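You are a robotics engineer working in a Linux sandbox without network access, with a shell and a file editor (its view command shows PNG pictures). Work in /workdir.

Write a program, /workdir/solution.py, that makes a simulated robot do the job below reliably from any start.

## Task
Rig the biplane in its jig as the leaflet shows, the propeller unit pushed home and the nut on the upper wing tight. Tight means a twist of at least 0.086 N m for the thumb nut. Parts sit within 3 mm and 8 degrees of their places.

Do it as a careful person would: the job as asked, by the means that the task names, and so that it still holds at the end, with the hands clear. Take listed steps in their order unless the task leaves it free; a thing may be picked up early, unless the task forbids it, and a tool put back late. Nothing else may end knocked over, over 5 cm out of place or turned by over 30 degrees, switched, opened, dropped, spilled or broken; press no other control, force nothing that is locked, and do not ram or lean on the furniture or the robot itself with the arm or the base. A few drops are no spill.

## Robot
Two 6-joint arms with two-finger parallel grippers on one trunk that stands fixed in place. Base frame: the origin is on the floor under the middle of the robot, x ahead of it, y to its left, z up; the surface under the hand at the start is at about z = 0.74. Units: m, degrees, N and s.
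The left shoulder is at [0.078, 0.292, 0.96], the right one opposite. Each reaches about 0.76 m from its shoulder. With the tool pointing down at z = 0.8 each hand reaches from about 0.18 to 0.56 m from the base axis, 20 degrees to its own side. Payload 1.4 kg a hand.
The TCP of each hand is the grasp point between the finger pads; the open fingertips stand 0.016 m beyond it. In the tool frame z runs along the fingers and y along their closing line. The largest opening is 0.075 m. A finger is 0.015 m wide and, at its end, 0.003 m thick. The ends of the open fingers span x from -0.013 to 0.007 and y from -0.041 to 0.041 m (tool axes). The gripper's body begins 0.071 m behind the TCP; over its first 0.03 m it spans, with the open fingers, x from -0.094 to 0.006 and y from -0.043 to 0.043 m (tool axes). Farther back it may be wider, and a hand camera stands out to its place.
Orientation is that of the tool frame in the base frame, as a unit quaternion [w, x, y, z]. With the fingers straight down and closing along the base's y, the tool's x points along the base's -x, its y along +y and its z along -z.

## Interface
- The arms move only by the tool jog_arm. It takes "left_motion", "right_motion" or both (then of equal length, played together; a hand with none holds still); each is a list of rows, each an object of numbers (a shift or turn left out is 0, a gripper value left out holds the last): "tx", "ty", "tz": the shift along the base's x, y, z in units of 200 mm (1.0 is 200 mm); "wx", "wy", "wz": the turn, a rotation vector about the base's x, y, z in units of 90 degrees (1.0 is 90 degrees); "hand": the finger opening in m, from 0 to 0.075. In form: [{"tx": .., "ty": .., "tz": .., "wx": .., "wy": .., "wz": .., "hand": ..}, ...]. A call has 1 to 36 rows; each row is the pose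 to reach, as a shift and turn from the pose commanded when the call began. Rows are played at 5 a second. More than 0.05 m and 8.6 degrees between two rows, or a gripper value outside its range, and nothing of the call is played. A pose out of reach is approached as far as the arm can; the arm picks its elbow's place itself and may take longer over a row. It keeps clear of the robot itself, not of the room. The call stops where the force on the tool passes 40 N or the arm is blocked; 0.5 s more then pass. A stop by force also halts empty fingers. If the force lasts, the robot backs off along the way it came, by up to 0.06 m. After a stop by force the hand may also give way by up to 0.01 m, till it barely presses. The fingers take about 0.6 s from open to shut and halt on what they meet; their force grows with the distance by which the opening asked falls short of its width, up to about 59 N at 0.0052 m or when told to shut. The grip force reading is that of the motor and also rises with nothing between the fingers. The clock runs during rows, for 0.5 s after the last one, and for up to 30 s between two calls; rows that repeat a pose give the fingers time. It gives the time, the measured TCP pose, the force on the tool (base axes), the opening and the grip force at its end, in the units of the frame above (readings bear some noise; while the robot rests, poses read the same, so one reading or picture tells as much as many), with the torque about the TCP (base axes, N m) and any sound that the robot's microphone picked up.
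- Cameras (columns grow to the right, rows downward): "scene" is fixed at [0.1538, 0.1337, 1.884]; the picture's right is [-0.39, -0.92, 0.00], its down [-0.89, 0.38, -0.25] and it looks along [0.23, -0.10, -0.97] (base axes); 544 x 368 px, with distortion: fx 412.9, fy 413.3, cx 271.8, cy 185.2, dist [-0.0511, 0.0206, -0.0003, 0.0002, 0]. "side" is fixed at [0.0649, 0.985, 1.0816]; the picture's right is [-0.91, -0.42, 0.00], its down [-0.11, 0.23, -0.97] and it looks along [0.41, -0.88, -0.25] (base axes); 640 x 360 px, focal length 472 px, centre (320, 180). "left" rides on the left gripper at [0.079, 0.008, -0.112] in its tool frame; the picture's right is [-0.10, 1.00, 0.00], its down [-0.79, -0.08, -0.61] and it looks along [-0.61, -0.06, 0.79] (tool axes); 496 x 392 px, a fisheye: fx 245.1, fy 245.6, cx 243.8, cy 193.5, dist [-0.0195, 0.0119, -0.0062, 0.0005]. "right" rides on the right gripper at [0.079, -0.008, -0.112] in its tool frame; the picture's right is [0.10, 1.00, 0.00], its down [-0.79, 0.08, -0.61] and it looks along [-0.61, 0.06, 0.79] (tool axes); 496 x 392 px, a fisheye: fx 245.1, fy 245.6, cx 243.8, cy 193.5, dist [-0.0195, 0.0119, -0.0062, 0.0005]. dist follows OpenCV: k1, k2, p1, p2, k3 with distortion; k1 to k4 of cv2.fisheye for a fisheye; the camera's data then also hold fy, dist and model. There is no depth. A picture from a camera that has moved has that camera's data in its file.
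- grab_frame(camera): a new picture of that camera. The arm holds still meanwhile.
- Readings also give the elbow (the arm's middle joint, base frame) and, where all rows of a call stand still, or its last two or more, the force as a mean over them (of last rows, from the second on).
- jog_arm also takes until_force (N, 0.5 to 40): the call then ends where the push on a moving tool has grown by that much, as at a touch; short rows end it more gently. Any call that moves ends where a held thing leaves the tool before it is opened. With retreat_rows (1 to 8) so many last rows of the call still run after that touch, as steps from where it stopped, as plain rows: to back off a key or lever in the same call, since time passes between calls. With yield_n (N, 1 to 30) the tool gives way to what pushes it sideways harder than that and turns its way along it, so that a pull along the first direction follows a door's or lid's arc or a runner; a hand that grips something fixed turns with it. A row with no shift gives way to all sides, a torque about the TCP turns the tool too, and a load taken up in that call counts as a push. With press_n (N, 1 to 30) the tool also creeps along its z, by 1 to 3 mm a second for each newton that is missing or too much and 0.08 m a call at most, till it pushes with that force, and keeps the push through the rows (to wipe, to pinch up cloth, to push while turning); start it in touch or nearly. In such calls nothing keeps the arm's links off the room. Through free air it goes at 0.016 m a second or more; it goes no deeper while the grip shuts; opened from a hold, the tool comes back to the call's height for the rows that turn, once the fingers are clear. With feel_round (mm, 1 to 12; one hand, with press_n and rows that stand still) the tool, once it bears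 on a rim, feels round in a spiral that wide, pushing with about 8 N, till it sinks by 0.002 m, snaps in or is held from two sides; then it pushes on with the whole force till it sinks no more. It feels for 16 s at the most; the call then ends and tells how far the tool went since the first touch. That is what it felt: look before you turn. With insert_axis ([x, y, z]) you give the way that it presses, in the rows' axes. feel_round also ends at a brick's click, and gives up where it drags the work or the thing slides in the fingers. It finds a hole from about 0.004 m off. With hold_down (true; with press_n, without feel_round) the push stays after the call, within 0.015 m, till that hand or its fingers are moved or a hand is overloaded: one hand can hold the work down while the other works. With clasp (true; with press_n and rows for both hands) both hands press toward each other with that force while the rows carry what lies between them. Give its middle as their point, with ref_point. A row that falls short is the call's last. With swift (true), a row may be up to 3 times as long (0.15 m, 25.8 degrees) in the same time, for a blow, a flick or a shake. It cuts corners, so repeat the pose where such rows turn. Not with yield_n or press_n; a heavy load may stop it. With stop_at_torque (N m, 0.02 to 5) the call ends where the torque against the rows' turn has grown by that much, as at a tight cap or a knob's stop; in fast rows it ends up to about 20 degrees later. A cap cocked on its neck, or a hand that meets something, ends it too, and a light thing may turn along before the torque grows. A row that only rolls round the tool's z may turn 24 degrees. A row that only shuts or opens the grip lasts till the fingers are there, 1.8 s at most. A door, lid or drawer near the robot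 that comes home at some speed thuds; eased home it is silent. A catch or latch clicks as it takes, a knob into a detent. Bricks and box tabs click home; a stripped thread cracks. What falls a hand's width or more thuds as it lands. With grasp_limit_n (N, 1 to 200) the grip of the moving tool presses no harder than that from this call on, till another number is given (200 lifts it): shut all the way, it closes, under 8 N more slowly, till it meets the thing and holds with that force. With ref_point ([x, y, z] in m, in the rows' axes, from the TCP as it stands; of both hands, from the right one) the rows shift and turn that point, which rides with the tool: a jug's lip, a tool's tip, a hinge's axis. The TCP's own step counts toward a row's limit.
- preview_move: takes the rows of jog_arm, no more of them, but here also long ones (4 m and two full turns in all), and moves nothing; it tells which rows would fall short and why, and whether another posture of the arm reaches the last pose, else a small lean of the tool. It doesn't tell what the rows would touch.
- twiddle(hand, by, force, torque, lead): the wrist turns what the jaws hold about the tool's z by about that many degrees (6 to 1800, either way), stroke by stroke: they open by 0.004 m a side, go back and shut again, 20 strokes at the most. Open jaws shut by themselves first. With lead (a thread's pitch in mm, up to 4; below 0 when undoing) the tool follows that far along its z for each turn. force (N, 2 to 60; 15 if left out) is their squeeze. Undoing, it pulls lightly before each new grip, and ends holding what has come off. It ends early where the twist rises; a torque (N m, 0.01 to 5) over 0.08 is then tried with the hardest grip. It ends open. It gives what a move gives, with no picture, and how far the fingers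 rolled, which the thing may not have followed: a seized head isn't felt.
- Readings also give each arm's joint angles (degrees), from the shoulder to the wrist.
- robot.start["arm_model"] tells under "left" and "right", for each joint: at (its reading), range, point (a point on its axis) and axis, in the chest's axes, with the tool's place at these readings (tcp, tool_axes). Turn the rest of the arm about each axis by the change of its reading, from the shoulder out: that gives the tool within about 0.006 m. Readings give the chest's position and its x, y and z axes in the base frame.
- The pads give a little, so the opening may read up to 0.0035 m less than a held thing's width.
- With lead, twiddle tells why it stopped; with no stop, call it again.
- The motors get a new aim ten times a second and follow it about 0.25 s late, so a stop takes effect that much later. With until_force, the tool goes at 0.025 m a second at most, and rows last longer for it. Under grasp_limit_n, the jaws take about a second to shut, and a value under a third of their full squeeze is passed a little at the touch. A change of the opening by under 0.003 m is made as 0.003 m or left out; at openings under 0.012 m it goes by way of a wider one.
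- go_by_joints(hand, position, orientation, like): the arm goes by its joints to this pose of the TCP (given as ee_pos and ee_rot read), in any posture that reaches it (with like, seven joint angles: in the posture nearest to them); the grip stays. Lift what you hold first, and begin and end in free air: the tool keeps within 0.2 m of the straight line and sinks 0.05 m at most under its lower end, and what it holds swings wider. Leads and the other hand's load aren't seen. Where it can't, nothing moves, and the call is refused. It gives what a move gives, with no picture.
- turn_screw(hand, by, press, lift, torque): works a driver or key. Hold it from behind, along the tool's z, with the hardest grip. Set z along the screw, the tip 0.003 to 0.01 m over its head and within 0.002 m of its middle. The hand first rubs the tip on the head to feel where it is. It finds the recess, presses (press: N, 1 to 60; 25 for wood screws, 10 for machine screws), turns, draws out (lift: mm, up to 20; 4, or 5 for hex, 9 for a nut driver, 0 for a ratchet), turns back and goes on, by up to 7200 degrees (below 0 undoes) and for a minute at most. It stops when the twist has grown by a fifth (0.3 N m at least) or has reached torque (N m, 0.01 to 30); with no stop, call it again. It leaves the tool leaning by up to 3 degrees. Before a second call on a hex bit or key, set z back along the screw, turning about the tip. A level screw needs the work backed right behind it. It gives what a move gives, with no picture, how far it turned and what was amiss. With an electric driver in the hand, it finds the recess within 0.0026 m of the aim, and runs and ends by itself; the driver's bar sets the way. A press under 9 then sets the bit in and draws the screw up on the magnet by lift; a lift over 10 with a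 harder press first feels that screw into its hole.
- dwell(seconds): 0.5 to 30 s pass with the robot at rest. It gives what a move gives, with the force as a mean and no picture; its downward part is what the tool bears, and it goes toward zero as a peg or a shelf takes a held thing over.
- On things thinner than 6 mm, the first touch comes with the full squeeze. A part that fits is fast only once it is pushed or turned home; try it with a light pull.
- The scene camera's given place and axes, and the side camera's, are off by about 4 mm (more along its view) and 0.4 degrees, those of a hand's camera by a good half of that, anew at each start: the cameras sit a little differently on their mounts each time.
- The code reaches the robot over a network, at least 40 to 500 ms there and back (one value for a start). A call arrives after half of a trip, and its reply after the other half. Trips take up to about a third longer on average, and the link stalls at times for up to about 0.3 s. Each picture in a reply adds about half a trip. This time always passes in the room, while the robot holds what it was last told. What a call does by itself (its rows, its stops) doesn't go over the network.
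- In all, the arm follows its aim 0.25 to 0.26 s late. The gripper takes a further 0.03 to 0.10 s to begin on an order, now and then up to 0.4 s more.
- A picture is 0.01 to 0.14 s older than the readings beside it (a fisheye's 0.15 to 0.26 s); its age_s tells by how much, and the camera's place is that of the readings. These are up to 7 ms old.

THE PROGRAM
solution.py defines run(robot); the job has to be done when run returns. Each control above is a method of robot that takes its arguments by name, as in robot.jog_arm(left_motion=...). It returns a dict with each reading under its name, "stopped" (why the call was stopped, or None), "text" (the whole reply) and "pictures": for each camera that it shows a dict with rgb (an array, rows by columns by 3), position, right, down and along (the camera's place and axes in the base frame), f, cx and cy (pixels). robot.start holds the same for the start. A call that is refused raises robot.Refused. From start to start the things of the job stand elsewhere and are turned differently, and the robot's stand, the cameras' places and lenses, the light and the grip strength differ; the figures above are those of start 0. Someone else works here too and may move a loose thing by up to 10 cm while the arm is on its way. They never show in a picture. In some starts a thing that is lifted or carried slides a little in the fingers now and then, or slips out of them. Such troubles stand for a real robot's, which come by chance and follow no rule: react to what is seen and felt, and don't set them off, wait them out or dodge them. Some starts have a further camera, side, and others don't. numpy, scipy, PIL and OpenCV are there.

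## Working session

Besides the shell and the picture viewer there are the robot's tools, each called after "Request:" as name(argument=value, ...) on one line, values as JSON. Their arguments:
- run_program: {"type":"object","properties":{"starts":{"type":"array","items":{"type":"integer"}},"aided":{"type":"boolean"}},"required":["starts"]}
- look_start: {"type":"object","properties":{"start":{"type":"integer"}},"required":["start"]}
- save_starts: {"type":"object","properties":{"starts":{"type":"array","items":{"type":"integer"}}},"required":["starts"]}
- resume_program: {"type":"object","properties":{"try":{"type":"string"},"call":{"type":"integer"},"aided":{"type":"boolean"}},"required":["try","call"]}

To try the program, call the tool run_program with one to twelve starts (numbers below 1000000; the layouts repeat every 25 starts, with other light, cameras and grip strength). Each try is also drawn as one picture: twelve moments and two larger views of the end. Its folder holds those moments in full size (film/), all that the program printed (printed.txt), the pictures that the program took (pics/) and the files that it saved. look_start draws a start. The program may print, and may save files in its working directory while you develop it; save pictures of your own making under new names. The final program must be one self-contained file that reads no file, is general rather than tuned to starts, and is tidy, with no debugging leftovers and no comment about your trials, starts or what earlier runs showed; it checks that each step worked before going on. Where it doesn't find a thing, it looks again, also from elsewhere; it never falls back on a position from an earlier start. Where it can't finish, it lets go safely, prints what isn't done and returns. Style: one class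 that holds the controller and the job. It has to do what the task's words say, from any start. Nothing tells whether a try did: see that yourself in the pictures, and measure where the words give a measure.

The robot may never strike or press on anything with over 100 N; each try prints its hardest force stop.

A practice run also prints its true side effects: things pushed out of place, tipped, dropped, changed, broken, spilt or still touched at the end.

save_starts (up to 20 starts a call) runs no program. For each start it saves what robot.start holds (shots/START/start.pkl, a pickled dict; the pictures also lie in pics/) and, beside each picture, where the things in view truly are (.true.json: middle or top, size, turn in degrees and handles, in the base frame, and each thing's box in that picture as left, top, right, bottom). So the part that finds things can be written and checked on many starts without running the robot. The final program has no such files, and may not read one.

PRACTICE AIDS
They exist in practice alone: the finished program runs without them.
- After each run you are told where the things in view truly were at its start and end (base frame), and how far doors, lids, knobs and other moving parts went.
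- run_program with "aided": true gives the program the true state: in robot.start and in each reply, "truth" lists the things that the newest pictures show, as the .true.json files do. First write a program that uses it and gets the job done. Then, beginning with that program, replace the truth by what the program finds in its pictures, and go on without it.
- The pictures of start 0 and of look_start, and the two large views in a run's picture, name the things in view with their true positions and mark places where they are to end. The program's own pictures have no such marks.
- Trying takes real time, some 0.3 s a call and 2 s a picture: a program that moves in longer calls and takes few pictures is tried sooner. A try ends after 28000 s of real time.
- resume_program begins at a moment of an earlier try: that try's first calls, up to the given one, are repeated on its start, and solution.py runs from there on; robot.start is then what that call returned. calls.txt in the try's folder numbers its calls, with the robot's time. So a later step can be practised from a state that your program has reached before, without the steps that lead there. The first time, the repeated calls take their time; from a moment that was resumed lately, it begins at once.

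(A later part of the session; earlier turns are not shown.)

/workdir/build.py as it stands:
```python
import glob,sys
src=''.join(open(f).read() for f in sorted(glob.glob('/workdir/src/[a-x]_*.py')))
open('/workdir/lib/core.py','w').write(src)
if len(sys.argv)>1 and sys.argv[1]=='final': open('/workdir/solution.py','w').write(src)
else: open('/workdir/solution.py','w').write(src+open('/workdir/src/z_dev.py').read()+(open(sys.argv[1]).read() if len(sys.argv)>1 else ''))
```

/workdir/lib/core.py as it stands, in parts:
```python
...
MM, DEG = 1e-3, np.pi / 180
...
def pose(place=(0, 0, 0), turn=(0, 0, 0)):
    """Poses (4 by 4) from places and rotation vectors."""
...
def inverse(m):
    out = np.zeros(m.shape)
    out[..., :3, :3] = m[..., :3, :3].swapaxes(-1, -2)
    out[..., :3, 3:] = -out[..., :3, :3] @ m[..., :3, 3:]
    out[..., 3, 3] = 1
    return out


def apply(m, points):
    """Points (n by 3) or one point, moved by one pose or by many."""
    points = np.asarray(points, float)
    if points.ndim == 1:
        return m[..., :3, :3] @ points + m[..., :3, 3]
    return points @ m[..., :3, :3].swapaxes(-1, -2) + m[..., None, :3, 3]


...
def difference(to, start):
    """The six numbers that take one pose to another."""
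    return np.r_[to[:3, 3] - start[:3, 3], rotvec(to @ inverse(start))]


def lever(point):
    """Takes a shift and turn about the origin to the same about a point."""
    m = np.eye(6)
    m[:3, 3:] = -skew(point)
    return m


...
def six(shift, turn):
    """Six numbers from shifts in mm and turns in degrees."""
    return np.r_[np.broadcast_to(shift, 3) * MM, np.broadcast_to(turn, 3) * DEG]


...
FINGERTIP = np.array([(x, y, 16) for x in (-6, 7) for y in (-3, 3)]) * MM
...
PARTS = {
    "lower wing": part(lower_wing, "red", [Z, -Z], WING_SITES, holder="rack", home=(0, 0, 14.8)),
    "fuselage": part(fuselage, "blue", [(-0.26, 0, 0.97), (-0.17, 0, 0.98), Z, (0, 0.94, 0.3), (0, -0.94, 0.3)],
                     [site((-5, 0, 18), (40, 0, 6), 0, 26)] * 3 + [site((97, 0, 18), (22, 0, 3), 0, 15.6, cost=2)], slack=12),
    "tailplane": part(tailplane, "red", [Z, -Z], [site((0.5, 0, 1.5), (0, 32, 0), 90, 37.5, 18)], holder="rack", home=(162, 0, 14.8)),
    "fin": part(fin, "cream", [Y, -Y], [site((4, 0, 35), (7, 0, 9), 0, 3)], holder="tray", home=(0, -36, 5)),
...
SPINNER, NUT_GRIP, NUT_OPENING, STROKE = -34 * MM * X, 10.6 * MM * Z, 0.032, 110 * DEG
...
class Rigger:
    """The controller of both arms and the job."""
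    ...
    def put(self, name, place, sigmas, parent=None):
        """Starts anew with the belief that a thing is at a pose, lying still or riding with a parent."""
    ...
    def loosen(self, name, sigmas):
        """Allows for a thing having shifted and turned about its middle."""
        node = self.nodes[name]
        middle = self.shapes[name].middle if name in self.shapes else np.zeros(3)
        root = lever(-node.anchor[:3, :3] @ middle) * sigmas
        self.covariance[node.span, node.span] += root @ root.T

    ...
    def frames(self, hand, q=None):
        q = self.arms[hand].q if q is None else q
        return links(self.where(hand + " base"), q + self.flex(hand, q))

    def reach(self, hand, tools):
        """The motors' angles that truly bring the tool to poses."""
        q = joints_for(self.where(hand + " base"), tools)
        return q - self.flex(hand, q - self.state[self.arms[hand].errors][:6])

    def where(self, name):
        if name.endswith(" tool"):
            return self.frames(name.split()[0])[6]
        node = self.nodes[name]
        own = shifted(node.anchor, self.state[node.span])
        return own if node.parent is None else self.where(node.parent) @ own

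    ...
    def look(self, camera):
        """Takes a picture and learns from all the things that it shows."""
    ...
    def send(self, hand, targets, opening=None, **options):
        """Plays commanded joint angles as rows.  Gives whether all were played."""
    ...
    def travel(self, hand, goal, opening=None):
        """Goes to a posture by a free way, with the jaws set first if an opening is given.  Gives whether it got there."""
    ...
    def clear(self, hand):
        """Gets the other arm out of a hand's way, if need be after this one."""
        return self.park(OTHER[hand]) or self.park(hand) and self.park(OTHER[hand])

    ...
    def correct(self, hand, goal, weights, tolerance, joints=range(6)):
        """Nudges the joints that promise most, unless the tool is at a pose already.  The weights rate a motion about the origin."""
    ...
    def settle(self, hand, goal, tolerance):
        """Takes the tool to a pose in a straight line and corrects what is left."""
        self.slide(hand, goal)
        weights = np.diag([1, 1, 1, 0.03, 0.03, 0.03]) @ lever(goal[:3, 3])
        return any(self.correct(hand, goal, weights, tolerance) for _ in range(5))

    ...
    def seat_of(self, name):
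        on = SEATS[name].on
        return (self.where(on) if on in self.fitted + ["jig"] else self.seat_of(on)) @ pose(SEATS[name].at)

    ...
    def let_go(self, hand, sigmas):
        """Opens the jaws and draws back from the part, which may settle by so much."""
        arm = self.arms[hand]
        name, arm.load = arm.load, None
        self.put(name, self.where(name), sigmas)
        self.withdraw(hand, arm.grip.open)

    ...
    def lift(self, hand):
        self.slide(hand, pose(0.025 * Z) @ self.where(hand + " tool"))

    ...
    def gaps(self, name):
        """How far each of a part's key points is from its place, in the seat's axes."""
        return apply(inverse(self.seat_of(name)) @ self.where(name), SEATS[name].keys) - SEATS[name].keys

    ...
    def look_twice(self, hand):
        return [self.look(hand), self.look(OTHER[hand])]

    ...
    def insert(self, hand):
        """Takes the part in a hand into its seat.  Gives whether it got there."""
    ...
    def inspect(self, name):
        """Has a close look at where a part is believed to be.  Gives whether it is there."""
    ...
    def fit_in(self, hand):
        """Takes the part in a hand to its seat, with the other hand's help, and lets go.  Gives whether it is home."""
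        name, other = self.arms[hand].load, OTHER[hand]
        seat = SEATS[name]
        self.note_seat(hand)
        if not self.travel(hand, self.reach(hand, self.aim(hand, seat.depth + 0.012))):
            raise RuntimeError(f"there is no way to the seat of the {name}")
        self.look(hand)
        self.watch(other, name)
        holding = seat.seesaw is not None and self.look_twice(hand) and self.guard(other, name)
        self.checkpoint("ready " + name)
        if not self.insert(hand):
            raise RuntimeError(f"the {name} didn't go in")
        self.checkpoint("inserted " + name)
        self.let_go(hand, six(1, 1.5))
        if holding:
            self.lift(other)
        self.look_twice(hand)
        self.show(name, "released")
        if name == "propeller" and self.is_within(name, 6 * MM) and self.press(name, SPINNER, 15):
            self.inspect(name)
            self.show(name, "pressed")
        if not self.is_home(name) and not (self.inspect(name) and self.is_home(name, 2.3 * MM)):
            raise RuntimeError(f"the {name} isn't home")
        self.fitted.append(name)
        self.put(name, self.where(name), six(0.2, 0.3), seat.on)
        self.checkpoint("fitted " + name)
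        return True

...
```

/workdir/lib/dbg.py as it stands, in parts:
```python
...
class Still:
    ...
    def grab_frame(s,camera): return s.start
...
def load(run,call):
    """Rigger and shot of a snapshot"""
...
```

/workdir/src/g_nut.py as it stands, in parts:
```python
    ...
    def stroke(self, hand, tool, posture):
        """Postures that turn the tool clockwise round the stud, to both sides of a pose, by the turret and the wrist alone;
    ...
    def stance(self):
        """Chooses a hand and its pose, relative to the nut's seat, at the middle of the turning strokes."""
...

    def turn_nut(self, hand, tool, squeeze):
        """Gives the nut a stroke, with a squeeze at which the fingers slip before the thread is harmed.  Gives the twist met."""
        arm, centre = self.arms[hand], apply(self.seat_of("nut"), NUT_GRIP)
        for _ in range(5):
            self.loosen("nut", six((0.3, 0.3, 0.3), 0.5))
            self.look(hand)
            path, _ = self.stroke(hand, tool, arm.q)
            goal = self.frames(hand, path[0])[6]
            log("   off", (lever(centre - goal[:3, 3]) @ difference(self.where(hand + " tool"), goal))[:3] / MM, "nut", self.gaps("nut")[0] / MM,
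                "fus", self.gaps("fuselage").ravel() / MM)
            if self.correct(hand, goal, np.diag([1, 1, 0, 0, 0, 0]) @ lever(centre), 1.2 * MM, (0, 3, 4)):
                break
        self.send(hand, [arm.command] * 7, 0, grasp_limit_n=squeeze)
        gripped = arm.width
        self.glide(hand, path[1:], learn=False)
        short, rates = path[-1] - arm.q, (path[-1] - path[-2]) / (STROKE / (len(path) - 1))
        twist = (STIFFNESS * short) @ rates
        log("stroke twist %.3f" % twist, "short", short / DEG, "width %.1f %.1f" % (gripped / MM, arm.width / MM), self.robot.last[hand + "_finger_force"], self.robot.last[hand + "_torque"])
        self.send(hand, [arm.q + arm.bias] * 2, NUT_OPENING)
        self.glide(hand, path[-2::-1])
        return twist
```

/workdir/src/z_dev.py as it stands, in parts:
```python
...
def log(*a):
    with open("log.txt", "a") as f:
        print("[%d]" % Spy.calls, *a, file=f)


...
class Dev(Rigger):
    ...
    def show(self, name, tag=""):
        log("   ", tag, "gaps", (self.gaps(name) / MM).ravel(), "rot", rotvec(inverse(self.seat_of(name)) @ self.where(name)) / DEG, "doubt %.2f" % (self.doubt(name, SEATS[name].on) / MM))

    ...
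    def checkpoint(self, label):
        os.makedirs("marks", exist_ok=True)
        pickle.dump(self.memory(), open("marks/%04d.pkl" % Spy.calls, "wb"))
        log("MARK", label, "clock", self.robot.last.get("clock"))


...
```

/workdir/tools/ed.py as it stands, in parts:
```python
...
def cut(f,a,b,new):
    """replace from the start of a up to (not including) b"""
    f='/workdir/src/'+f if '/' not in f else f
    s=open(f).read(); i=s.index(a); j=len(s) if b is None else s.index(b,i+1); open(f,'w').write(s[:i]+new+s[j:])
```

```bash
cd /workdir; cat /tmp/t.py | head -30; cat > /tmp/t2.py <<'E'
import sys,pickle,glob
sys.path.insert(0,'/workdir/lib')
from core import *
np.set_printoptions(precision=2, suppress=True, linewidth=200)
class R: pass
R.start=pickle.load(open('/workdir/runs/037_start9/start.pkl','rb'))
r=Rigger(R)
for f in sorted(glob.glob('/workdir/runs/037_start9/snaps/*.pkl'))[::4]:
    m,shot=pickle.load(open(f,'rb')); vars(r).update(m)
    t=inverse(r.seat_of('nut'))@r.where('right tool')
    print(f[-8:-4],shot.camera,apply(t,FINGERTIP.mean(0))/MM,r.arms['right'].q/DEG, r.arms['right'].bias[1:3]/DEG, r.gaps('nut')[0]/MM)
E
python3 /tmp/t2.py
```

```text
import sys,pickle,numpy as np
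sys.path.insert(0,'/workdir/lib')
import core; from core import *
np.set_printoptions(precision=2,suppress=True,linewidth=200)
class R:
    start=pickle.load(open('/workdir/runs/036_start9/start.pkl','rb'))
r=Rigger(R()); vars(r).update(pickle.load(open('/workdir/runs/036_start9/marks/0560.pkl','rb')))
r.arms['right'].load=None; r.put('nut',r.where('nut'),six(1,1))
import time
for dx,dy in ((0,0),(0.05,0.035),(-0.05,0.1),(0.05,0.12),(0,0.035)):
    for h in HANDS: r.nodes[h+' base'].anchor[:3,3]-=(dx,dy,0)
    t=time.time()
    try:
        hand,tool,q=r.stance()
        path,w=r.stroke(hand,tool,q)
        print(dx,dy,hand,'lean %.0f'%np.degrees(np.arccos(-tool[2,2])),'wobble %.2f'%(w/MM),'%.1fs'%(time.time()-t)); print((path/DEG)[::4])
    except RuntimeError as e: print(dx,dy,e)
    for h in HANDS: r.nodes[h+' base'].anchor[:3,3]+=(dx,dy,0)
0563 right [-6.68  5.62 42.49] [ 34.95  46.49 -33.29  70.72 -13.87  54.03] [ 0.07 -0.38] [-0.03  0.15  4.59]
0576 right [-0.42 -0.75  2.3 ] [ 33.72  54.82 -39.51  71.98   7.09 -40.27] [ 0.05 -0.46] [ 0.06 -0.05  4.46]
0590 right [ 0.23 -0.32  2.95] [ 33.67  54.6  -39.29  71.74   7.28 -39.72] [ 0.05 -0.46] [-0.46 -0.    3.98]
0603 right [ 0.16 -0.26  3.78] [ 33.59  54.71 -39.67  72.03   7.61 -39.9 ] [ 0.05 -0.46] [-0.3   0.01  3.6 ]
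0617 right [0.01 0.59 4.91] [ 33.55  54.65 -39.82  72.12   7.91 -39.79] [ 0.05 -0.46] [-0.3   0.16  2.98]
0630 right [ 1.64 -0.    6.09] [ 33.55  54.67 -40.13  72.19   7.46 -40.01] [ 0.05 -0.46] [-0.66  0.29  2.57]
0641 right [-0.19 -0.63  6.64] [ 33.32  54.68 -40.22  72.79   8.21 -40.19] [ 0.05 -0.46] [-0.62  0.6   2.11]
0655 right [0.44 0.24 8.03] [ 33.4   54.57 -40.37  72.74   8.06 -39.9 ] [ 0.05 -0.46] [-0.35  0.78  1.73]
0668 right [ 1.51 -0.67  9.54] [ 33.21  54.39 -40.4   72.81   8.21 -40.03] [ 0.05 -0.46] [-0.29  0.62  1.4 ]
0682 right [ 0.1  -2.11 11.85] [ 33.27  54.65 -41.43  74.09   8.16 -40.28] [ 0.05 -0.46] [-0.12  0.6   0.46]
0692 right [ 0.87 -0.06 12.49] [ 33.22  54.56 -41.4   73.74   8.49 -39.99] [ 0.05 -0.46] [-0.26  0.72  0.1 ]
0706 right [ 0.16 -0.22 14.87] [ 33.23  54.57 -41.96  74.36   8.53 -39.99] [ 0.05 -0.46] [-0.04  0.81 -0.13]
0719 right [ 1.4  -0.84 15.87] [ 33.3   54.7  -42.39  74.53   7.93 -40.12] [ 0.05 -0.46] [-0.02  0.86 -0.19]
0733 right [ 1.82 -1.15 17.01] [ 33.37  54.63 -42.54  74.69   7.68 -40.1 ] [ 0.05 -0.46] [-0.08  0.99 -0.31]
0746 right [ 1.26 -0.91 18.09] [ 33.47  54.67 -42.82  75.     7.46 -39.92] [ 0.05 -0.46] [ 0.05  1.27 -0.47]
0757 right [ 0.37 -1.17 18.55] [ 33.57  54.56 -42.79  75.23   7.3  -39.97] [ 0.05 -0.46] [-0.1   1.26 -0.44]
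0774 left [ 1.31 -0.01 19.78] [ 33.96  54.48 -42.82  75.     6.4  -39.71] [ 0.05 -0.46] [-0.07  0.89 -0.07]
0787 right [ 0.64 -0.62 20.13] [ 33.89  54.25 -42.49  75.05   6.6  -39.99] [ 0.05 -0.46] [ 0.02  1.05 -0.3 ]
0801 left [-0.49 -1.03 20.3 ] [ 33.98  54.1  -42.2   75.01   6.31 -39.61] [ 0.05 -0.46] [0.07 0.36 0.56]
```

```bash
cd /workdir; cat tools/ed.py
python3 - <<'E'
import sys; sys.path.insert(0,'tools')
from ed import *
cut('src/g_nut.py','    def turn_nut(self','        self.send(hand, [arm.command] * 7, 0, grasp','''    def turn_nut(self, hand, tool, squeeze):
        """Gives the nut a stroke, with a squeeze at which the fingers slip before the thread is harmed.  Gives the twist met."""
        arm = self.arms[hand]
        for _ in range(6):
            self.loosen("nut", six(0.3, 0.5))
            self.look(hand)
            seat, path = self.seat_of("nut"), self.stroke(hand, tool, arm.q)[0]
            goal = self.frames(hand, path[0])[6]
            goal[2, 3] = (seat @ tool)[2, 3]
            log("   off", (lever(apply(seat, NUT_GRIP) - goal[:3, 3]) @ difference(self.where(hand + " tool"), goal))[:3] / MM, "nut", self.gaps("nut")[0] / MM)
            if self.correct(hand, goal, np.diag([1, 1, 0.4, 0, 0, 0]) @ lever(apply(seat, NUT_GRIP)), 1.3 * MM, (0, 2, 3, 4)):
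                break
''')
s=open('src/g_nut.py').read()
s+='''
    def tighten(self):
        """Runs the nut down its stud, stroke by stroke, till it resists firmly."""
        hand, tool, posture = self.stance()
        above = pose(0.03 * Z) @ self.frames(hand, self.stroke(hand, tool, posture)[0][0])[6]
        log("stance", hand, posture / DEG)
        if not self.clear(hand) or not self.travel(hand, self.reach(hand, above), NUT_OPENING):
            raise RuntimeError("there is no way to the nut")
        self.look(hand)
        self.settle(hand, self.frames(hand, self.stroke(hand, tool, posture)[0][0])[6], 1.2 * MM)
        self.checkpoint("stance")
        twists = [0]
        while len(twists) < 30 and min(twists[-4:]) < 0.1:
            twists.append(self.turn_nut(hand, tool, 10))
            if len(twists) % 4 == 0:
                self.checkpoint("strokes")
        self.lift(hand)

'''
open('src/g_nut.py','w').write(s)
E
cat > /tmp/x3.py <<'E'


class Trial(Dev):
    def trial(self, resumed):
        name = "nut"
        self.let_go("right", six(0.5, 1))
        self.look_twice("right")
        self.show(name, "released")
        self.put(name, self.where(name), six(0.3, 1), "fuselage")
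        self.tighten()
        self.inspect(name)
        for name in PARTS:
            self.show(name, name)
E
python3 build.py /tmp/x3.py; cat resume.txt
```

```text
def sub(f,a,b,n=1):
    f='/workdir/src/'+f if '/' not in f else f
    s=open(f).read(); assert s.count(a)>=1,(f,a); assert n==0 or s.count(a)==1,('many',f,a); open(f,'w').write(s.replace(a,b))
def cut(f,a,b,new):
    """replace from the start of a up to (not including) b"""
    f='/workdir/src/'+f if '/' not in f else f
    s=open(f).read(); i=s.index(a); j=len(s) if b is None else s.index(b,i+1); open(f,'w').write(s[:i]+new+s[j:])
036_start9 560
```

Request:
resume_program(try="036_start9", call=560)

```text
start 9: the program ran to its end; ended at 1641 s after 240 calls; force stops 0; side effects: none; picture: runs/038_start9/film.png
truly, at the start (base frame, m): lower wing middle [0.395, 0.27, 0.76], turned -90.0 degrees; upper wing middle [0.477, 0.27, 0.757], turned -90.0 degrees; tailplane middle [0.557, 0.27, 0.756], turned -90.0 degrees; fuselage middle [0.547, 0.071, 0.775], turned -98.0 degrees; wing strut middle [0.537, -0.364, 0.775], turned -90.0 degrees; wing strut middle [0.537, -0.4, 0.775], turned -90.0 degrees; wing pylon middle [0.615, -0.305, 0.751], turned -146.0 degrees; tail fin middle [0.542, -0.436, 0.77], turned -90.0 degrees; propeller unit middle [0.411, -0.4, 0.771], turned -90.0 degrees; thumb nut middle [0.56, -0.174, 0.746], turned 9.0 degrees; mailing box lid flap middle [0.3, -0.581, 0.741], turned to 0.0 degrees (shut 90.0, open 0.0); mailing box left lid wing middle [0.191, -0.671, 0.741], turned to 0.0 degrees (shut 90.0, open 0.0); mailing box lid middle [0.3, -0.673, 0.741], turned to 0.0 degrees (shut 90.0, open 0.0); mailing box right lid wing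 middle [0.409, -0.671, 0.741], turned to 0.0 degrees (shut 90.0, open 0.0); mailing box left back ear middle [0.181, -0.771, 0.741], turned to 0.0 degrees (shut 90.0, open 0.0); mailing box back wall middle [0.3, -0.77, 0.741], turned to -0.0 degrees (shut 90.0, open 0.0)
truly, at the end (base frame, m): lower wing middle [0.465, -0.035, 0.79], turned -90.0 degrees; upper wing middle [0.461, -0.035, 0.841], turned -90.0 degrees; tailplane middle [0.581, -0.035, 0.814], turned -91.0 degrees; fuselage middle [0.503, -0.035, 0.802], turned -90.0 degrees; wing strut middle [0.463, 0.062, 0.815], turned -90.0 degrees; wing strut middle [0.463, -0.131, 0.815], turned -90.0 degrees; wing pylon middle [0.461, -0.034, 0.828], turned -91.0 degrees; tail fin middle [0.585, -0.035, 0.829], turned -90.0 degrees; propeller unit middle [0.396, -0.034, 0.8], turned -90.0 degrees; thumb nut middle [0.452, -0.034, 0.849], turned -120.0 degrees; biplane leaflet middle [0.722, -0.015, 0.885], turned -90.0 degrees
truly, parts that move: mailing box lid flap turns from 90 (shut) to 0 (open) degrees: 0 at the start, 0 to 0 on the way, 0 at the end; mailing box left lid wing turns from 90 (shut) to 0 (open) degrees: 0 at the start, 0 to 0 on the way, 0 at the end; mailing box lid turns from 90 (shut) to 0 (open) degrees: 0 at the start, 0 to 0 on the way, 0 at the end; mailing box right lid wing turns from 90 (shut) to 0 (open) degrees: 0 at the start, 0 to 0 on the way, 0 at the end; mailing box left back ear turns from 90 (shut) to 0 (open) degrees: 0 at the start, 0 to 0 on the way, 0 at the end; mailing box back wall turns from 90 (shut) to 0 (open) degrees: -0 at the start, -0 to -0 on the way, -0 at the end; pendant lamp rocker turns from -7 (shut) to 7 (open) degrees: 7 at the start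, 7 to 7 on the way, 7 at the end; ceiling lamp rocker turns from -7 (shut) to 7 (open) degrees: 7 at the start, 7 to 7 on the way, 7 at the end
```

```bash
cd /workdir; grep -v "look\|nudge\| off " runs/038_start9/log.txt | cut -c1-200 | head -70; grep " off " runs/038_start9/log.txt | awk 'NR%5==0' | cut -c1-100
```

```text
[564]     released gaps [-0.24  0.1   4.69] rot [-0.51  0.45 -1.03] doubt 0.49
[564] stance right [ 32.46  54.9  -39.9   71.4   -1.21  13.31]
[568] refit tailplane 0.34 -> 0.57 [-0.94 -0.38 -1.16  3.27  0.42 -1.08]
[572] settle right True [-0.15  0.42  0.98  0.07  0.66  0.04] in 4
[572] MARK stance clock 1073.6
[577] stroke twist 0.042 short [-0.21 -0.08  0.21 -0.24  0.31  0.28] width 18.4 18.4 11.1 [-0.01, -0.02, 0.06]
[584] stroke twist 0.021 short [-0.19  0.03  0.01  0.04  0.57  0.14] width 19.2 19.2 10.0 [-0.06, 0.01, 0.01]
[591] stroke twist 0.040 short [-0.11 -0.03  0.02  0.04  0.41  0.25] width 19.2 19.2 10.1 [-0.04, -0.03, 0.02]
[593] MARK strokes clock 1129.4
[600] stroke twist 0.019 short [-0.17 -0.03  0.1  -0.05  0.25  0.12] width 18.8 18.4 10.8 [-0.02, -0.04, 0.03]
[607] stroke twist 0.027 short [-0.15  0.2  -0.33  0.27  0.52  0.15] width 19.2 19.2 11.2 [-0.04, 0.01, -0.01]
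[616] stroke twist 0.028 short [-0.1   0.05 -0.06  0.1   0.22  0.16] width 18.4 18.4 6.8 [-0.02, -0.02, -0.04]
[623] stroke twist 0.012 short [-0.15  0.22 -0.4   0.38  0.59  0.05] width 19.2 19.2 13.0 [-0.04, 0.02, 0.0]
[625] MARK strokes clock 1207.0
[630] stroke twist 0.002 short [-0.24  0.07 -0.1   0.21  0.55  0.01] width 19.2 19.2 10.1 [-0.03, -0.01, 0.0]
[639] stroke twist -0.001 short [-0.22  0.08 -0.11  0.15  0.58 -0.  ] width 18.8 18.4 11.4 [-0.1, 0.0, -0.01]
[646] stroke twist 0.044 short [-0.17  0.   -0.03  0.19  0.67  0.26] width 19.2 19.2 13.7 [-0.07, -0.05, -0.05]
[653] stroke twist 0.030 short [-0.11  0.16 -0.3   0.3   0.47  0.16] width 18.4 18.4 12.3 [-0.03, 0.0, 0.02]
[655] MARK strokes clock 1283.7
[660] stroke twist 0.009 short [-0.1   0.15 -0.21  0.22  0.46  0.05] width 19.2 19.2 10.5 [-0.05, -0.03, 0.0]
[667] stroke twist 0.036 short [-0.21  0.02 -0.04  0.18  0.57  0.21] width 19.2 19.2 9.8 [0.02, -0.02, 0.0]
[674] stroke twist 0.020 short [-0.14  0.08 -0.09  0.09  0.34  0.12] width 18.8 18.0 6.8 [0.02, 0.0, 0.0]
[681] stroke twist 0.011 short [-0.19  0.11 -0.18  0.19  0.57  0.07] width 19.2 19.2 10.4 [-0.02, 0.0, 0.04]
[683] MARK strokes clock 1358.2
[688] stroke twist 0.046 short [-0.21  0.02 -0.01  0.19  0.5   0.26] width 18.8 18.4 7.2 [0.0, -0.02, 0.04]
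[695] stroke twist -0.006 short [-0.14  0.11 -0.18  0.16  0.49 -0.03] width 19.2 19.2 11.6 [-0.03, 0.01, 0.01]
[704] stroke twist 0.019 short [-0.21  0.06  0.02  0.08  0.48  0.12] width 19.2 19.2 13.3 [0.03, -0.02, 0.03]
[720] stroke twist 0.012 short [-0.22  0.09 -0.19  0.21  0.54  0.07] width 18.4 18.0 10.7 [-0.05, 0.03, 0.01]
[722] MARK strokes clock 1441.2
[729] stroke twist 0.056 short [-0.22 -0.03  0.1   0.03  0.62  0.35] width 19.2 19.2 14.4 [-0.04, -0.1, 0.01]
[736] stroke twist 0.009 short [-0.23  0.06 -0.1  -0.03  0.6   0.09] width 18.8 18.4 6.8 [0.0, 0.02, 0.01]
[743] stroke twist 0.021 short [-0.22  0.02  0.01 -0.    0.44  0.14] width 19.2 18.8 9.2 [-0.02, 0.0, 0.03]
[750] stroke twist 0.042 short [-0.26  0.08 -0.06 -0.11  0.08  0.24] width 19.2 19.2 10.0 [0.0, 0.03, 0.03]
[752] MARK strokes clock 1518.3
[757] stroke twist 0.035 short [-0.29  0.02 -0.02 -0.1   0.11  0.2 ] width 19.2 19.2 11.1 [-0.04, 0.03, 0.02]
[764] stroke twist 0.058 short [-0.28 -0.12  0.3  -0.25  0.24  0.37] width 19.2 19.2 10.9 [-0.02, -0.06, 0.0]
[771] stroke twist 0.083 short [-0.27 -0.   -0.02  0.09  0.44  0.48] width 19.2 19.2 11.1 [-0.02, -0.02, 0.0]
[780] stroke twist 0.053 short [-0.32 -0.08  0.21 -0.22  0.15  0.32] width 18.8 19.2 11.4 [0.02, -0.05, 0.04]
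[782] MARK strokes clock 1594.4
[787] stroke twist 0.059 short [-0.33 -0.06  0.16 -0.19  0.05  0.34] width 18.8 19.2 11.3 [-0.06, -0.06, 0.01]
[794] stroke twist 0.041 short [-0.24  0.05 -0.08 -0.13  0.28  0.26] width 18.8 19.2 10.7 [-0.08, 0.01, 0.03]
[800] refit propeller 0.31 -> 0.45 [ 0.11 -0.8   0.17  0.52  0.45 -0.17]
[800]     lower wing gaps [-0.47  0.08  0.2  -0.1   0.08  0.31] rot [ 0.06  0.16 -0.19] doubt 0.53
[800]     fuselage gaps [-0.24  0.4   0.23 -0.22  0.21  0.07] rot [ 0.23  0.1  -0.1 ] doubt 0.48
[800]     tailplane gaps [-1.15 -0.65  1.28 -1.15 -1.29  1.25] rot [-1.01  0.08 -1.41] doubt 0.69
[800]     fin gaps [-1.45 -1.44 -1.6  -1.47 -1.66 -2.23] rot [-2.18  3.03 -1.02] doubt 0.43
[800]     propeller gaps [-0.83 -0.12 -1.46 -0.82 -0.12 -1.67] rot [-1.02 -2.31 -0.05] doubt 1.20
[800]     pylon gaps [ 0.25  0.05  0.08  0.25 -0.24  0.02] rot [-0.12  0.2  -0.92] doubt 0.59
[800]     left strut gaps [ 1.72  0.76 -2.35  1.66  0.13 -1.28] rot [ 0.65 -4.37 -2.54] doubt 0.74
[800]     right strut gaps [ 0.3  -0.74 -0.76  0.3  -0.68 -0.75] rot [-1.64 -0.05  0.22] doubt 0.80
[800]     upper wing gaps [-0.45 -0.03  0.21 -0.45 -0.02  0.32 -0.43 -0.02  0.58 -0.46 -0.02 -0.05] rot [-0.3  -0.36  0.01] doubt 0.35
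[800]     nut gaps [-0.31  0.    0.13] rot [-1.47  0.32 -1.51] doubt 0.67
[800] MARK end clock 1640.8
[587]    off [ 0.29 -1.73 -0.54] nut [-0.76  0.03  3.91]
[603]    off [ 0.43 -2.06  0.67] nut [-0.33  0.19  3.38]
[619]    off [ 1.35 -1.65  2.05] nut [-0.3   0.51  2.75]
[635]    off [-0.28 -0.6   3.38] nut [-0.28  0.7   2.21]
[651]    off [0.35 0.04 0.53] nut [-0.06  0.87  1.84]
[670]    off [ 1.65 -1.49  2.27] nut [-0.18  0.88  1.23]
[686]    off [0.04 0.24 2.  ] nut [-0.21  1.    0.48]
[702]    off [-0.28 -0.18  2.68] nut [-0.01  1.09 -0.11]
[715]    off [0.06 0.04 3.46] nut [-0.02  1.03 -0.44]
[732]    off [ 0.1  -1.61  0.7 ] nut [-0.05  1.02 -0.72]
[748]    off [-0.1   0.36  1.78] nut [-0.1   1.08 -0.91]
[767]    off [ 1.43 -1.4   3.44] nut [-0.04  1.21 -1.08]
[783]    off [ 2.38 -0.27  2.1 ] nut [-0.18  1.22 -1.01]
```

```bash
cd /workdir; echo "038_start9 782" > resume.txt; cat > /tmp/x4.py <<'E'


class Trial(Dev):
    def truth(self, word):
        reply = self.robot.grab_frame(camera="scene")
        return [t for t in reply.get("truth", []) if word in str(t)[:60]]

    def trial(self, resumed):
        hand, tool, posture = self.stance()
        log(self.truth("nut"))
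        for squeeze in (10, 16, 16, 22, 22, 28, 28, 36, 36, 45, 59):
            log("SQUEEZE", squeeze)
            self.turn_nut(hand, tool, squeeze)
            reply = self.robot.grab_frame(camera=hand)
            log([str(t)[:200] for t in reply.get("truth", []) if "nut" in str(t) or "fuselage" in str(t)])
        self.lift(hand)
E
python3 build.py /tmp/x4.py
```

```text
(no output)
```

Request:
resume_program(try="038_start9", call=782, aided=true)

```text
start 9: the program ran to its end; ended at 1821 s after 121 calls; force stops 0; side effects: none; picture: runs/039_start9/film.png
truly, at the start (base frame, m): lower wing middle [0.395, 0.27, 0.76], turned -90.0 degrees; upper wing middle [0.477, 0.27, 0.757], turned -90.0 degrees; tailplane middle [0.557, 0.27, 0.756], turned -90.0 degrees; fuselage middle [0.547, 0.071, 0.775], turned -98.0 degrees; wing strut middle [0.537, -0.364, 0.775], turned -90.0 degrees; wing strut middle [0.537, -0.4, 0.775], turned -90.0 degrees; wing pylon middle [0.615, -0.305, 0.751], turned -146.0 degrees; tail fin middle [0.542, -0.436, 0.77], turned -90.0 degrees; propeller unit middle [0.411, -0.4, 0.771], turned -90.0 degrees; thumb nut middle [0.56, -0.174, 0.746], turned 9.0 degrees; mailing box lid flap middle [0.3, -0.581, 0.741], turned to 0.0 degrees (shut 90.0, open 0.0); mailing box left lid wing middle [0.191, -0.671, 0.741], turned to 0.0 degrees (shut 90.0, open 0.0); mailing box lid middle [0.3, -0.673, 0.741], turned to 0.0 degrees (shut 90.0, open 0.0); mailing box right lid wing middle [0.409, -0.671, 0.741], turned to 0.0 degrees (shut 90.0, open 0.0); mailing box left back ear middle [0.181, -0.771, 0.741], turned to 0.0 degrees (shut 90.0, open 0.0); mailing box back wall middle [0.3, -0.77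, 0.741], turned to -0.0 degrees (shut 90.0, open 0.0)
truly, at the end (base frame, m): lower wing middle [0.465, -0.035, 0.79], turned -90.0 degrees; upper wing middle [0.461, -0.035, 0.841], turned -90.0 degrees; tailplane middle [0.581, -0.035, 0.814], turned -91.0 degrees; fuselage middle [0.504, -0.035, 0.802], turned -90.0 degrees; wing strut middle [0.464, 0.061, 0.815], turned -91.0 degrees; wing strut middle [0.462, -0.131, 0.815], turned -90.0 degrees; wing pylon middle [0.461, -0.034, 0.828], turned -91.0 degrees; tail fin middle [0.586, -0.035, 0.829], turned -90.0 degrees; propeller unit middle [0.392, -0.033, 0.799], turned -93.0 degrees; thumb nut middle [0.452, -0.034, 0.849], turned 91.0 degrees; biplane leaflet middle [0.722, -0.015, 0.885], turned -90.0 degrees
truly, parts that move: mailing box lid flap turns from 90 (shut) to 0 (open) degrees: 0 at the start, 0 to 0 on the way, 0 at the end; mailing box left lid wing turns from 90 (shut) to 0 (open) degrees: 0 at the start, 0 to 0 on the way, 0 at the end; mailing box lid turns from 90 (shut) to 0 (open) degrees: 0 at the start, 0 to 0 on the way, 0 at the end; mailing box right lid wing turns from 90 (shut) to 0 (open) degrees: 0 at the start, 0 to 0 on the way, 0 at the end; mailing box left back ear turns from 90 (shut) to 0 (open) degrees: 0 at the start, 0 to 0 on the way, 0 at the end; mailing box back wall turns from 90 (shut) to 0 (open) degrees: -0 at the start, -0 to -0 on the way, -0 at the end; pendant lamp rocker turns from -7 (shut) to 7 (open) degrees: 7 at the start, 7 to 7 on the way, 7 at the end; ceiling lamp rocker turns from -7 (shut) to 7 (open) degrees: 7 at the start, 7 to 7 on the way, 7 at the end
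```

```bash
cd /workdir; grep -v "look\|nudge\| off " runs/039_start9/log.txt | sed -e "s/'size'[^]]*]//g" | cut -c1-330 | head -70
```

```text
[783] [{'name': 'thumb nut', 'centre': [0.451, -0.034, 0.849], , 'yaw': -118.0, 'tilt': 0, 'foot_top_z': [0.843, 0.856]}]
[783] SQUEEZE 10
[792] stroke twist 0.106 short [-0.37  0.15 -0.29  0.11 -0.05  0.55] width 18.8 19.2 11.6 [0.01, 0.01, 0.04]
[795] ["{'name': 'fuselage', 'centre': [0.503, -0.035, 0.802], , 'yaw': -91.0, 'tilt': 0, 'foot_top_z': [0.752, 0.853]}", "{'name': 'thumb nut', 'centre': [0.451, -0.034, 0.849], , 'yaw': -119.0, 'tilt': 0, 'foot_top_z': [0.843, 0.856]}"]
[795] SQUEEZE 16
[802] stroke twist 0.130 short [-0.28 -0.06  0.19 -0.1   0.12  0.75] width 18.4 19.2 17.9 [-0.03, -0.01, 0.05]
[805] ["{'name': 'fuselage', 'centre': [0.503, -0.035, 0.802], , 'yaw': -91.0, 'tilt': 0, 'foot_top_z': [0.752, 0.853]}", "{'name': 'thumb nut', 'centre': [0.451, -0.034, 0.849], , 'yaw': -126.0, 'tilt': 0, 'foot_top_z': [0.843, 0.856]}"]
[805] SQUEEZE 16
[810] stroke twist 0.158 short [-0.32  0.    0.09 -0.05  0.09  0.9 ] width 18.0 18.8 15.1 [0.03, 0.0, 0.09]
[813] ["{'name': 'fuselage', 'centre': [0.503, -0.035, 0.802], , 'yaw': -90.0, 'tilt': 0, 'foot_top_z': [0.752, 0.853]}", "{'name': 'thumb nut', 'centre': [0.451, -0.034, 0.849], , 'yaw': -133.0, 'tilt': 0, 'foot_top_z': [0.843, 0.856]}"]
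[813] SQUEEZE 22
[820] stroke twist 0.182 short [-0.19 -0.05  0.1   0.07  0.04  1.03] width 18.0 17.6 18.9 [0.02, -0.05, 0.11]
[823] ["{'name': 'fuselage', 'centre': [0.503, -0.035, 0.802], , 'yaw': -91.0, 'tilt': 0, 'foot_top_z': [0.752, 0.853]}", "{'name': 'thumb nut', 'centre': [0.452, -0.034, 0.849], , 'yaw': -145.0, 'tilt': 0, 'foot_top_z': [0.843, 0.856]}"]
[823] SQUEEZE 22
[836] stroke twist 0.094 short [-0.3  -0.05  0.15 -0.2   0.01  0.55] width 18.8 17.6 20.1 [-0.05, 0.0, 0.1]
[839] ["{'name': 'fuselage', 'centre': [0.503, -0.035, 0.802], , 'yaw': -90.0, 'tilt': 0, 'foot_top_z': [0.752, 0.853]}", "{'name': 'thumb nut', 'centre': [0.452, -0.034, 0.849], , 'yaw': -146.0, 'tilt': 0, 'foot_top_z': [0.843, 0.856]}"]
[839] SQUEEZE 28
[846] stroke twist 0.051 short [0.12 0.1  0.05 0.18 1.11 0.37] width 18.8 16.8 23.6 [0.02, -0.06, -0.01]
[849] ["{'name': 'fuselage', 'centre': [0.503, -0.035, 0.802], , 'yaw': -91.0, 'tilt': 0, 'foot_top_z': [0.752, 0.853]}", "{'name': 'thumb nut', 'centre': [0.452, -0.034, 0.849], , 'yaw': -170.0, 'tilt': 0, 'foot_top_z': [0.843, 0.856]}"]
[849] SQUEEZE 28
[852] STOP jog_arm stopped in row 21 (right hand): the held thing left the tool; the commanded pose is now the measured one
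[853] stroke twist 2.434 short [-0.35  0.08 -0.02  2.42 -0.48 13.63] width 18.0 2.4 28.4 [0.0, 0.04, 0.0]
[856] ["{'name': 'fuselage', 'centre': [0.503, -0.035, 0.802], , 'yaw': -90.0, 'tilt': 0, 'foot_top_z': [0.752, 0.853]}", "{'name': 'thumb nut', 'centre': [0.452, -0.035, 0.849], , 'yaw': -169.0, 'tilt': 0, 'foot_top_z': [0.843, 0.856]}"]
[856] SQUEEZE 36
[857] refit propeller 0.20 -> 0.62 [-2.48 -0.42  0.47 -0.41 -0.49 -1.01]
[861] stroke twist 0.207 short [-0.11 -0.09  0.22  0.54  1.28  1.22] width 17.6 17.6 30.6 [-0.04, -0.05, 0.15]
[864] ["{'name': 'fuselage', 'centre': [0.503, -0.035, 0.802], , 'yaw': -90.0, 'tilt': 0, 'foot_top_z': [0.752, 0.853]}", "{'name': 'thumb nut', 'centre': [0.452, -0.034, 0.849], , 'yaw': 171.0, 'tilt': 0, 'foot_top_z': [0.843, 0.856]}"]
[864] SQUEEZE 36
[869] stroke twist 0.191 short [-0.1   0.1  -0.08  0.53  1.07  1.11] width 18.8 17.6 29.8 [0.02, -0.09, 0.1]
[872] ["{'name': 'fuselage', 'centre': [0.503, -0.035, 0.802], , 'yaw': -90.0, 'tilt': 0, 'foot_top_z': [0.752, 0.853]}", "{'name': 'thumb nut', 'centre': [0.452, -0.034, 0.849], , 'yaw': 170.0, 'tilt': 0, 'foot_top_z': [0.843, 0.856]}"]
[872] SQUEEZE 45
[886] STOP jog_arm stopped in row 18 (right hand): the held thing left the tool; the commanded pose is now the measured one
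[887] stroke twist 4.732 short [-1.03  0.18 -0.21  1.08 -3.81 26.64] width 18.8 0.4 0.1 [0.0, -0.07, 0.0]
[890] ["{'name': 'fuselage', 'centre': [0.504, -0.035, 0.802], , 'yaw': -90.0, 'tilt': 0, 'foot_top_z': [0.752, 0.853]}", "{'name': 'thumb nut', 'centre': [0.453, -0.035, 0.849], , 'yaw': 168.0, 'tilt': 0, 'foot_top_z': [0.843, 0.856]}"]
[890] SQUEEZE 59
[899] stroke twist 0.862 short [-0.77  0.12 -0.11  0.63  0.44  4.84] width 18.8 17.6 55.2 [-0.08, -0.02, 0.74]
[902] ["{'name': 'fuselage', 'centre': [0.504, -0.035, 0.802], , 'yaw': -90.0, 'tilt': 0, 'foot_top_z': [0.752, 0.853]}", "{'name': 'thumb nut', 'centre': [0.452, -0.034, 0.849], , 'yaw': 91.0, 'tilt': 0, 'foot_top_z': [0.843, 0.856]}"]
[903] MARK end clock 1821.3
```

View /workdir/runs/038_start9/film.png

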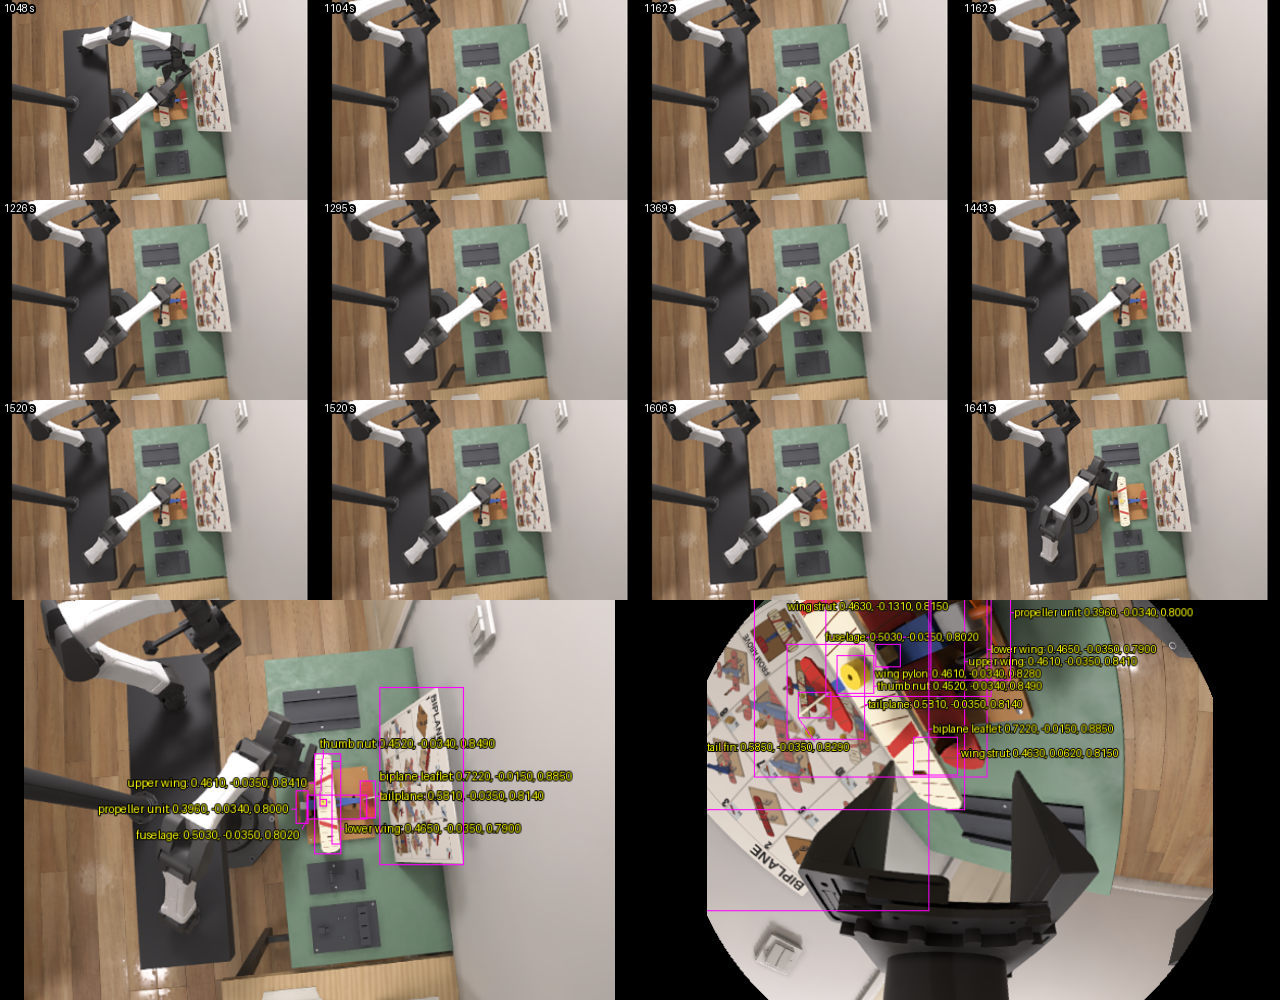

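```bash
cd /workdir
grep -n "def propeller" -A16 src/b_models.py; grep -n "def fuselage" -A22 src/b_models.py; ls runs/038_start9 runs/038_start9/film
```

```text
152:def propeller():
153-    front, half, bevel, hub, thick, pitch = -20, 10.8, 1.1, -26.5, 0.9, 0.4
154-    cowling = [(front / 2 + i * (-front / 2 - a), j * (half - b), k * (half - c))
155-               for a, b, c in bevel * (1 - np.eye(3)) for i, j, k in itertools.product(BOTH, repeat=3)]
156-    blades = [hull([(hub - i * pitch * w + j * thick, k * y, k * i * w) for y, w in ((3.8, 2.4), (20, 6.1), (39.7, 5.5), (48, 1.8))
157-                    for i in BOTH for j in BOTH], "orange") for k in BOTH]
158-    spinner = hull([(x, y, z) for x, r in ((front, 4.1), (-28.5, 4.1), (-34, 1.1)) for y, z in ring(0, 0, r, 10)], "orange")
159-    return [hull(cowling, "steel"), prism(mirrored([(0, 6), (12.8, 6), (14, 4.7)]), -5.9, 5.9, "birch", "burnt"), spinner] + blades
160-
161-
162-def pylon():
163-    top = 22
164-    return [prism([(i * x, j * y) for x, y in ((17, 4.4), (16, 6)) for i in BOTH for j in BOTH], 0, top, "birch")] + [
165-        mark(oblong(k * 9, 0, 2.3, 2.3), z, "hole") for k in BOTH for z in (0, top)]
166-
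167-
168-def nut():
116:def fuselage():
117-    nose, kink, waist, boom, end, wide, slim, top, belly, deck, under = -57.9, -42.5, 38, 72.3, 135, 13, 7.7, 28, -4.9, 24.4, 10.2
118-    notch, lip, tail, axle, low, track = 26.2, 27.8, 116, -44, -23, 32
119-    sides = [[(nose, 0), (waist, 0), (waist, top), (kink, top), (nose, 25.9)],
120-             [(nose, 0), (nose, -3.2), (kink, belly), (-lip, belly), (-notch, -3), (-notch, 0)],
121-             [(notch, 0), (notch, -3), (lip, belly), (waist, belly), (waist, 0)]]
122-    solids = [prism(outline, -wide, wide, "blue", None, 1) for outline in sides]
123-    solids += [hull([(x, k * w, z) for x, w, *levels in ((waist, wide, belly, top), (boom, slim, under, deck)) for k in BOTH for z in levels], "blue"),
124-               box(boom, end, -slim, slim, under, deck, "blue"),
125-               rod(-13, 0, 1.9, top, 62.8, "steel"),
126-               hull([(x, y, z) for r, z in ((2.1, top), (2.1, 54.3), (0.7, 56.8)) for x, y in ring(5, 0, r, 8)], "birch"),
127-               mark(ring(29, 0, 7.5, 14), top, "grey"), mark(oblong(tail, 0, 6.4, 1.7), deck, "hole"),
128-               mark(oblong(0, 13, 7.2, 6.5), nose, "hole", 0),
129-               prism([(116.5, under), (123.5, under), (132.7, -1.2), (128.5, -1.2)], -1.5, 1.5, "walnut", None, 1)]
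130-    for k in BOTH:
131-        solids += [rod(tail + k * 13, 0, 1.5, deck, 28.4, "birch", n=6), mark(oblong(-9.3, 12, 46.5, 2.1), k * wide, "cream", 1),
132-                   rod(axle, low, 14, k * (track - 2), k * (track + 2), "black", 1, 14),
133-                   mark(ring(axle, low, 8.3, 12), k * (track + 2.3), "cream", 1),
134-                   prism([(k * 6.5, belly), (k * 13, belly), (k * (track - 2), low + 0.5), (k * (track - 2), low - 5)], axle - 4, axle + 4, "walnut", None, 0)]
135-    return solids
136-
137-
138-def strut():
runs/038_start9:
calls.txt
film
film.png
log.txt
marks
pics
printed.txt
replies.pkl
snaps
solution.py
start.pkl

runs/038_start9/film:
00_1048s.png
01_1104s.png
02_1162s.png
03_1162s.png
04_1226s.png
05_1295s.png
06_1369s.png
07_1443s.png
08_1520s.png
09_1520s.png
10_1606s.png
11_1641s.png
```

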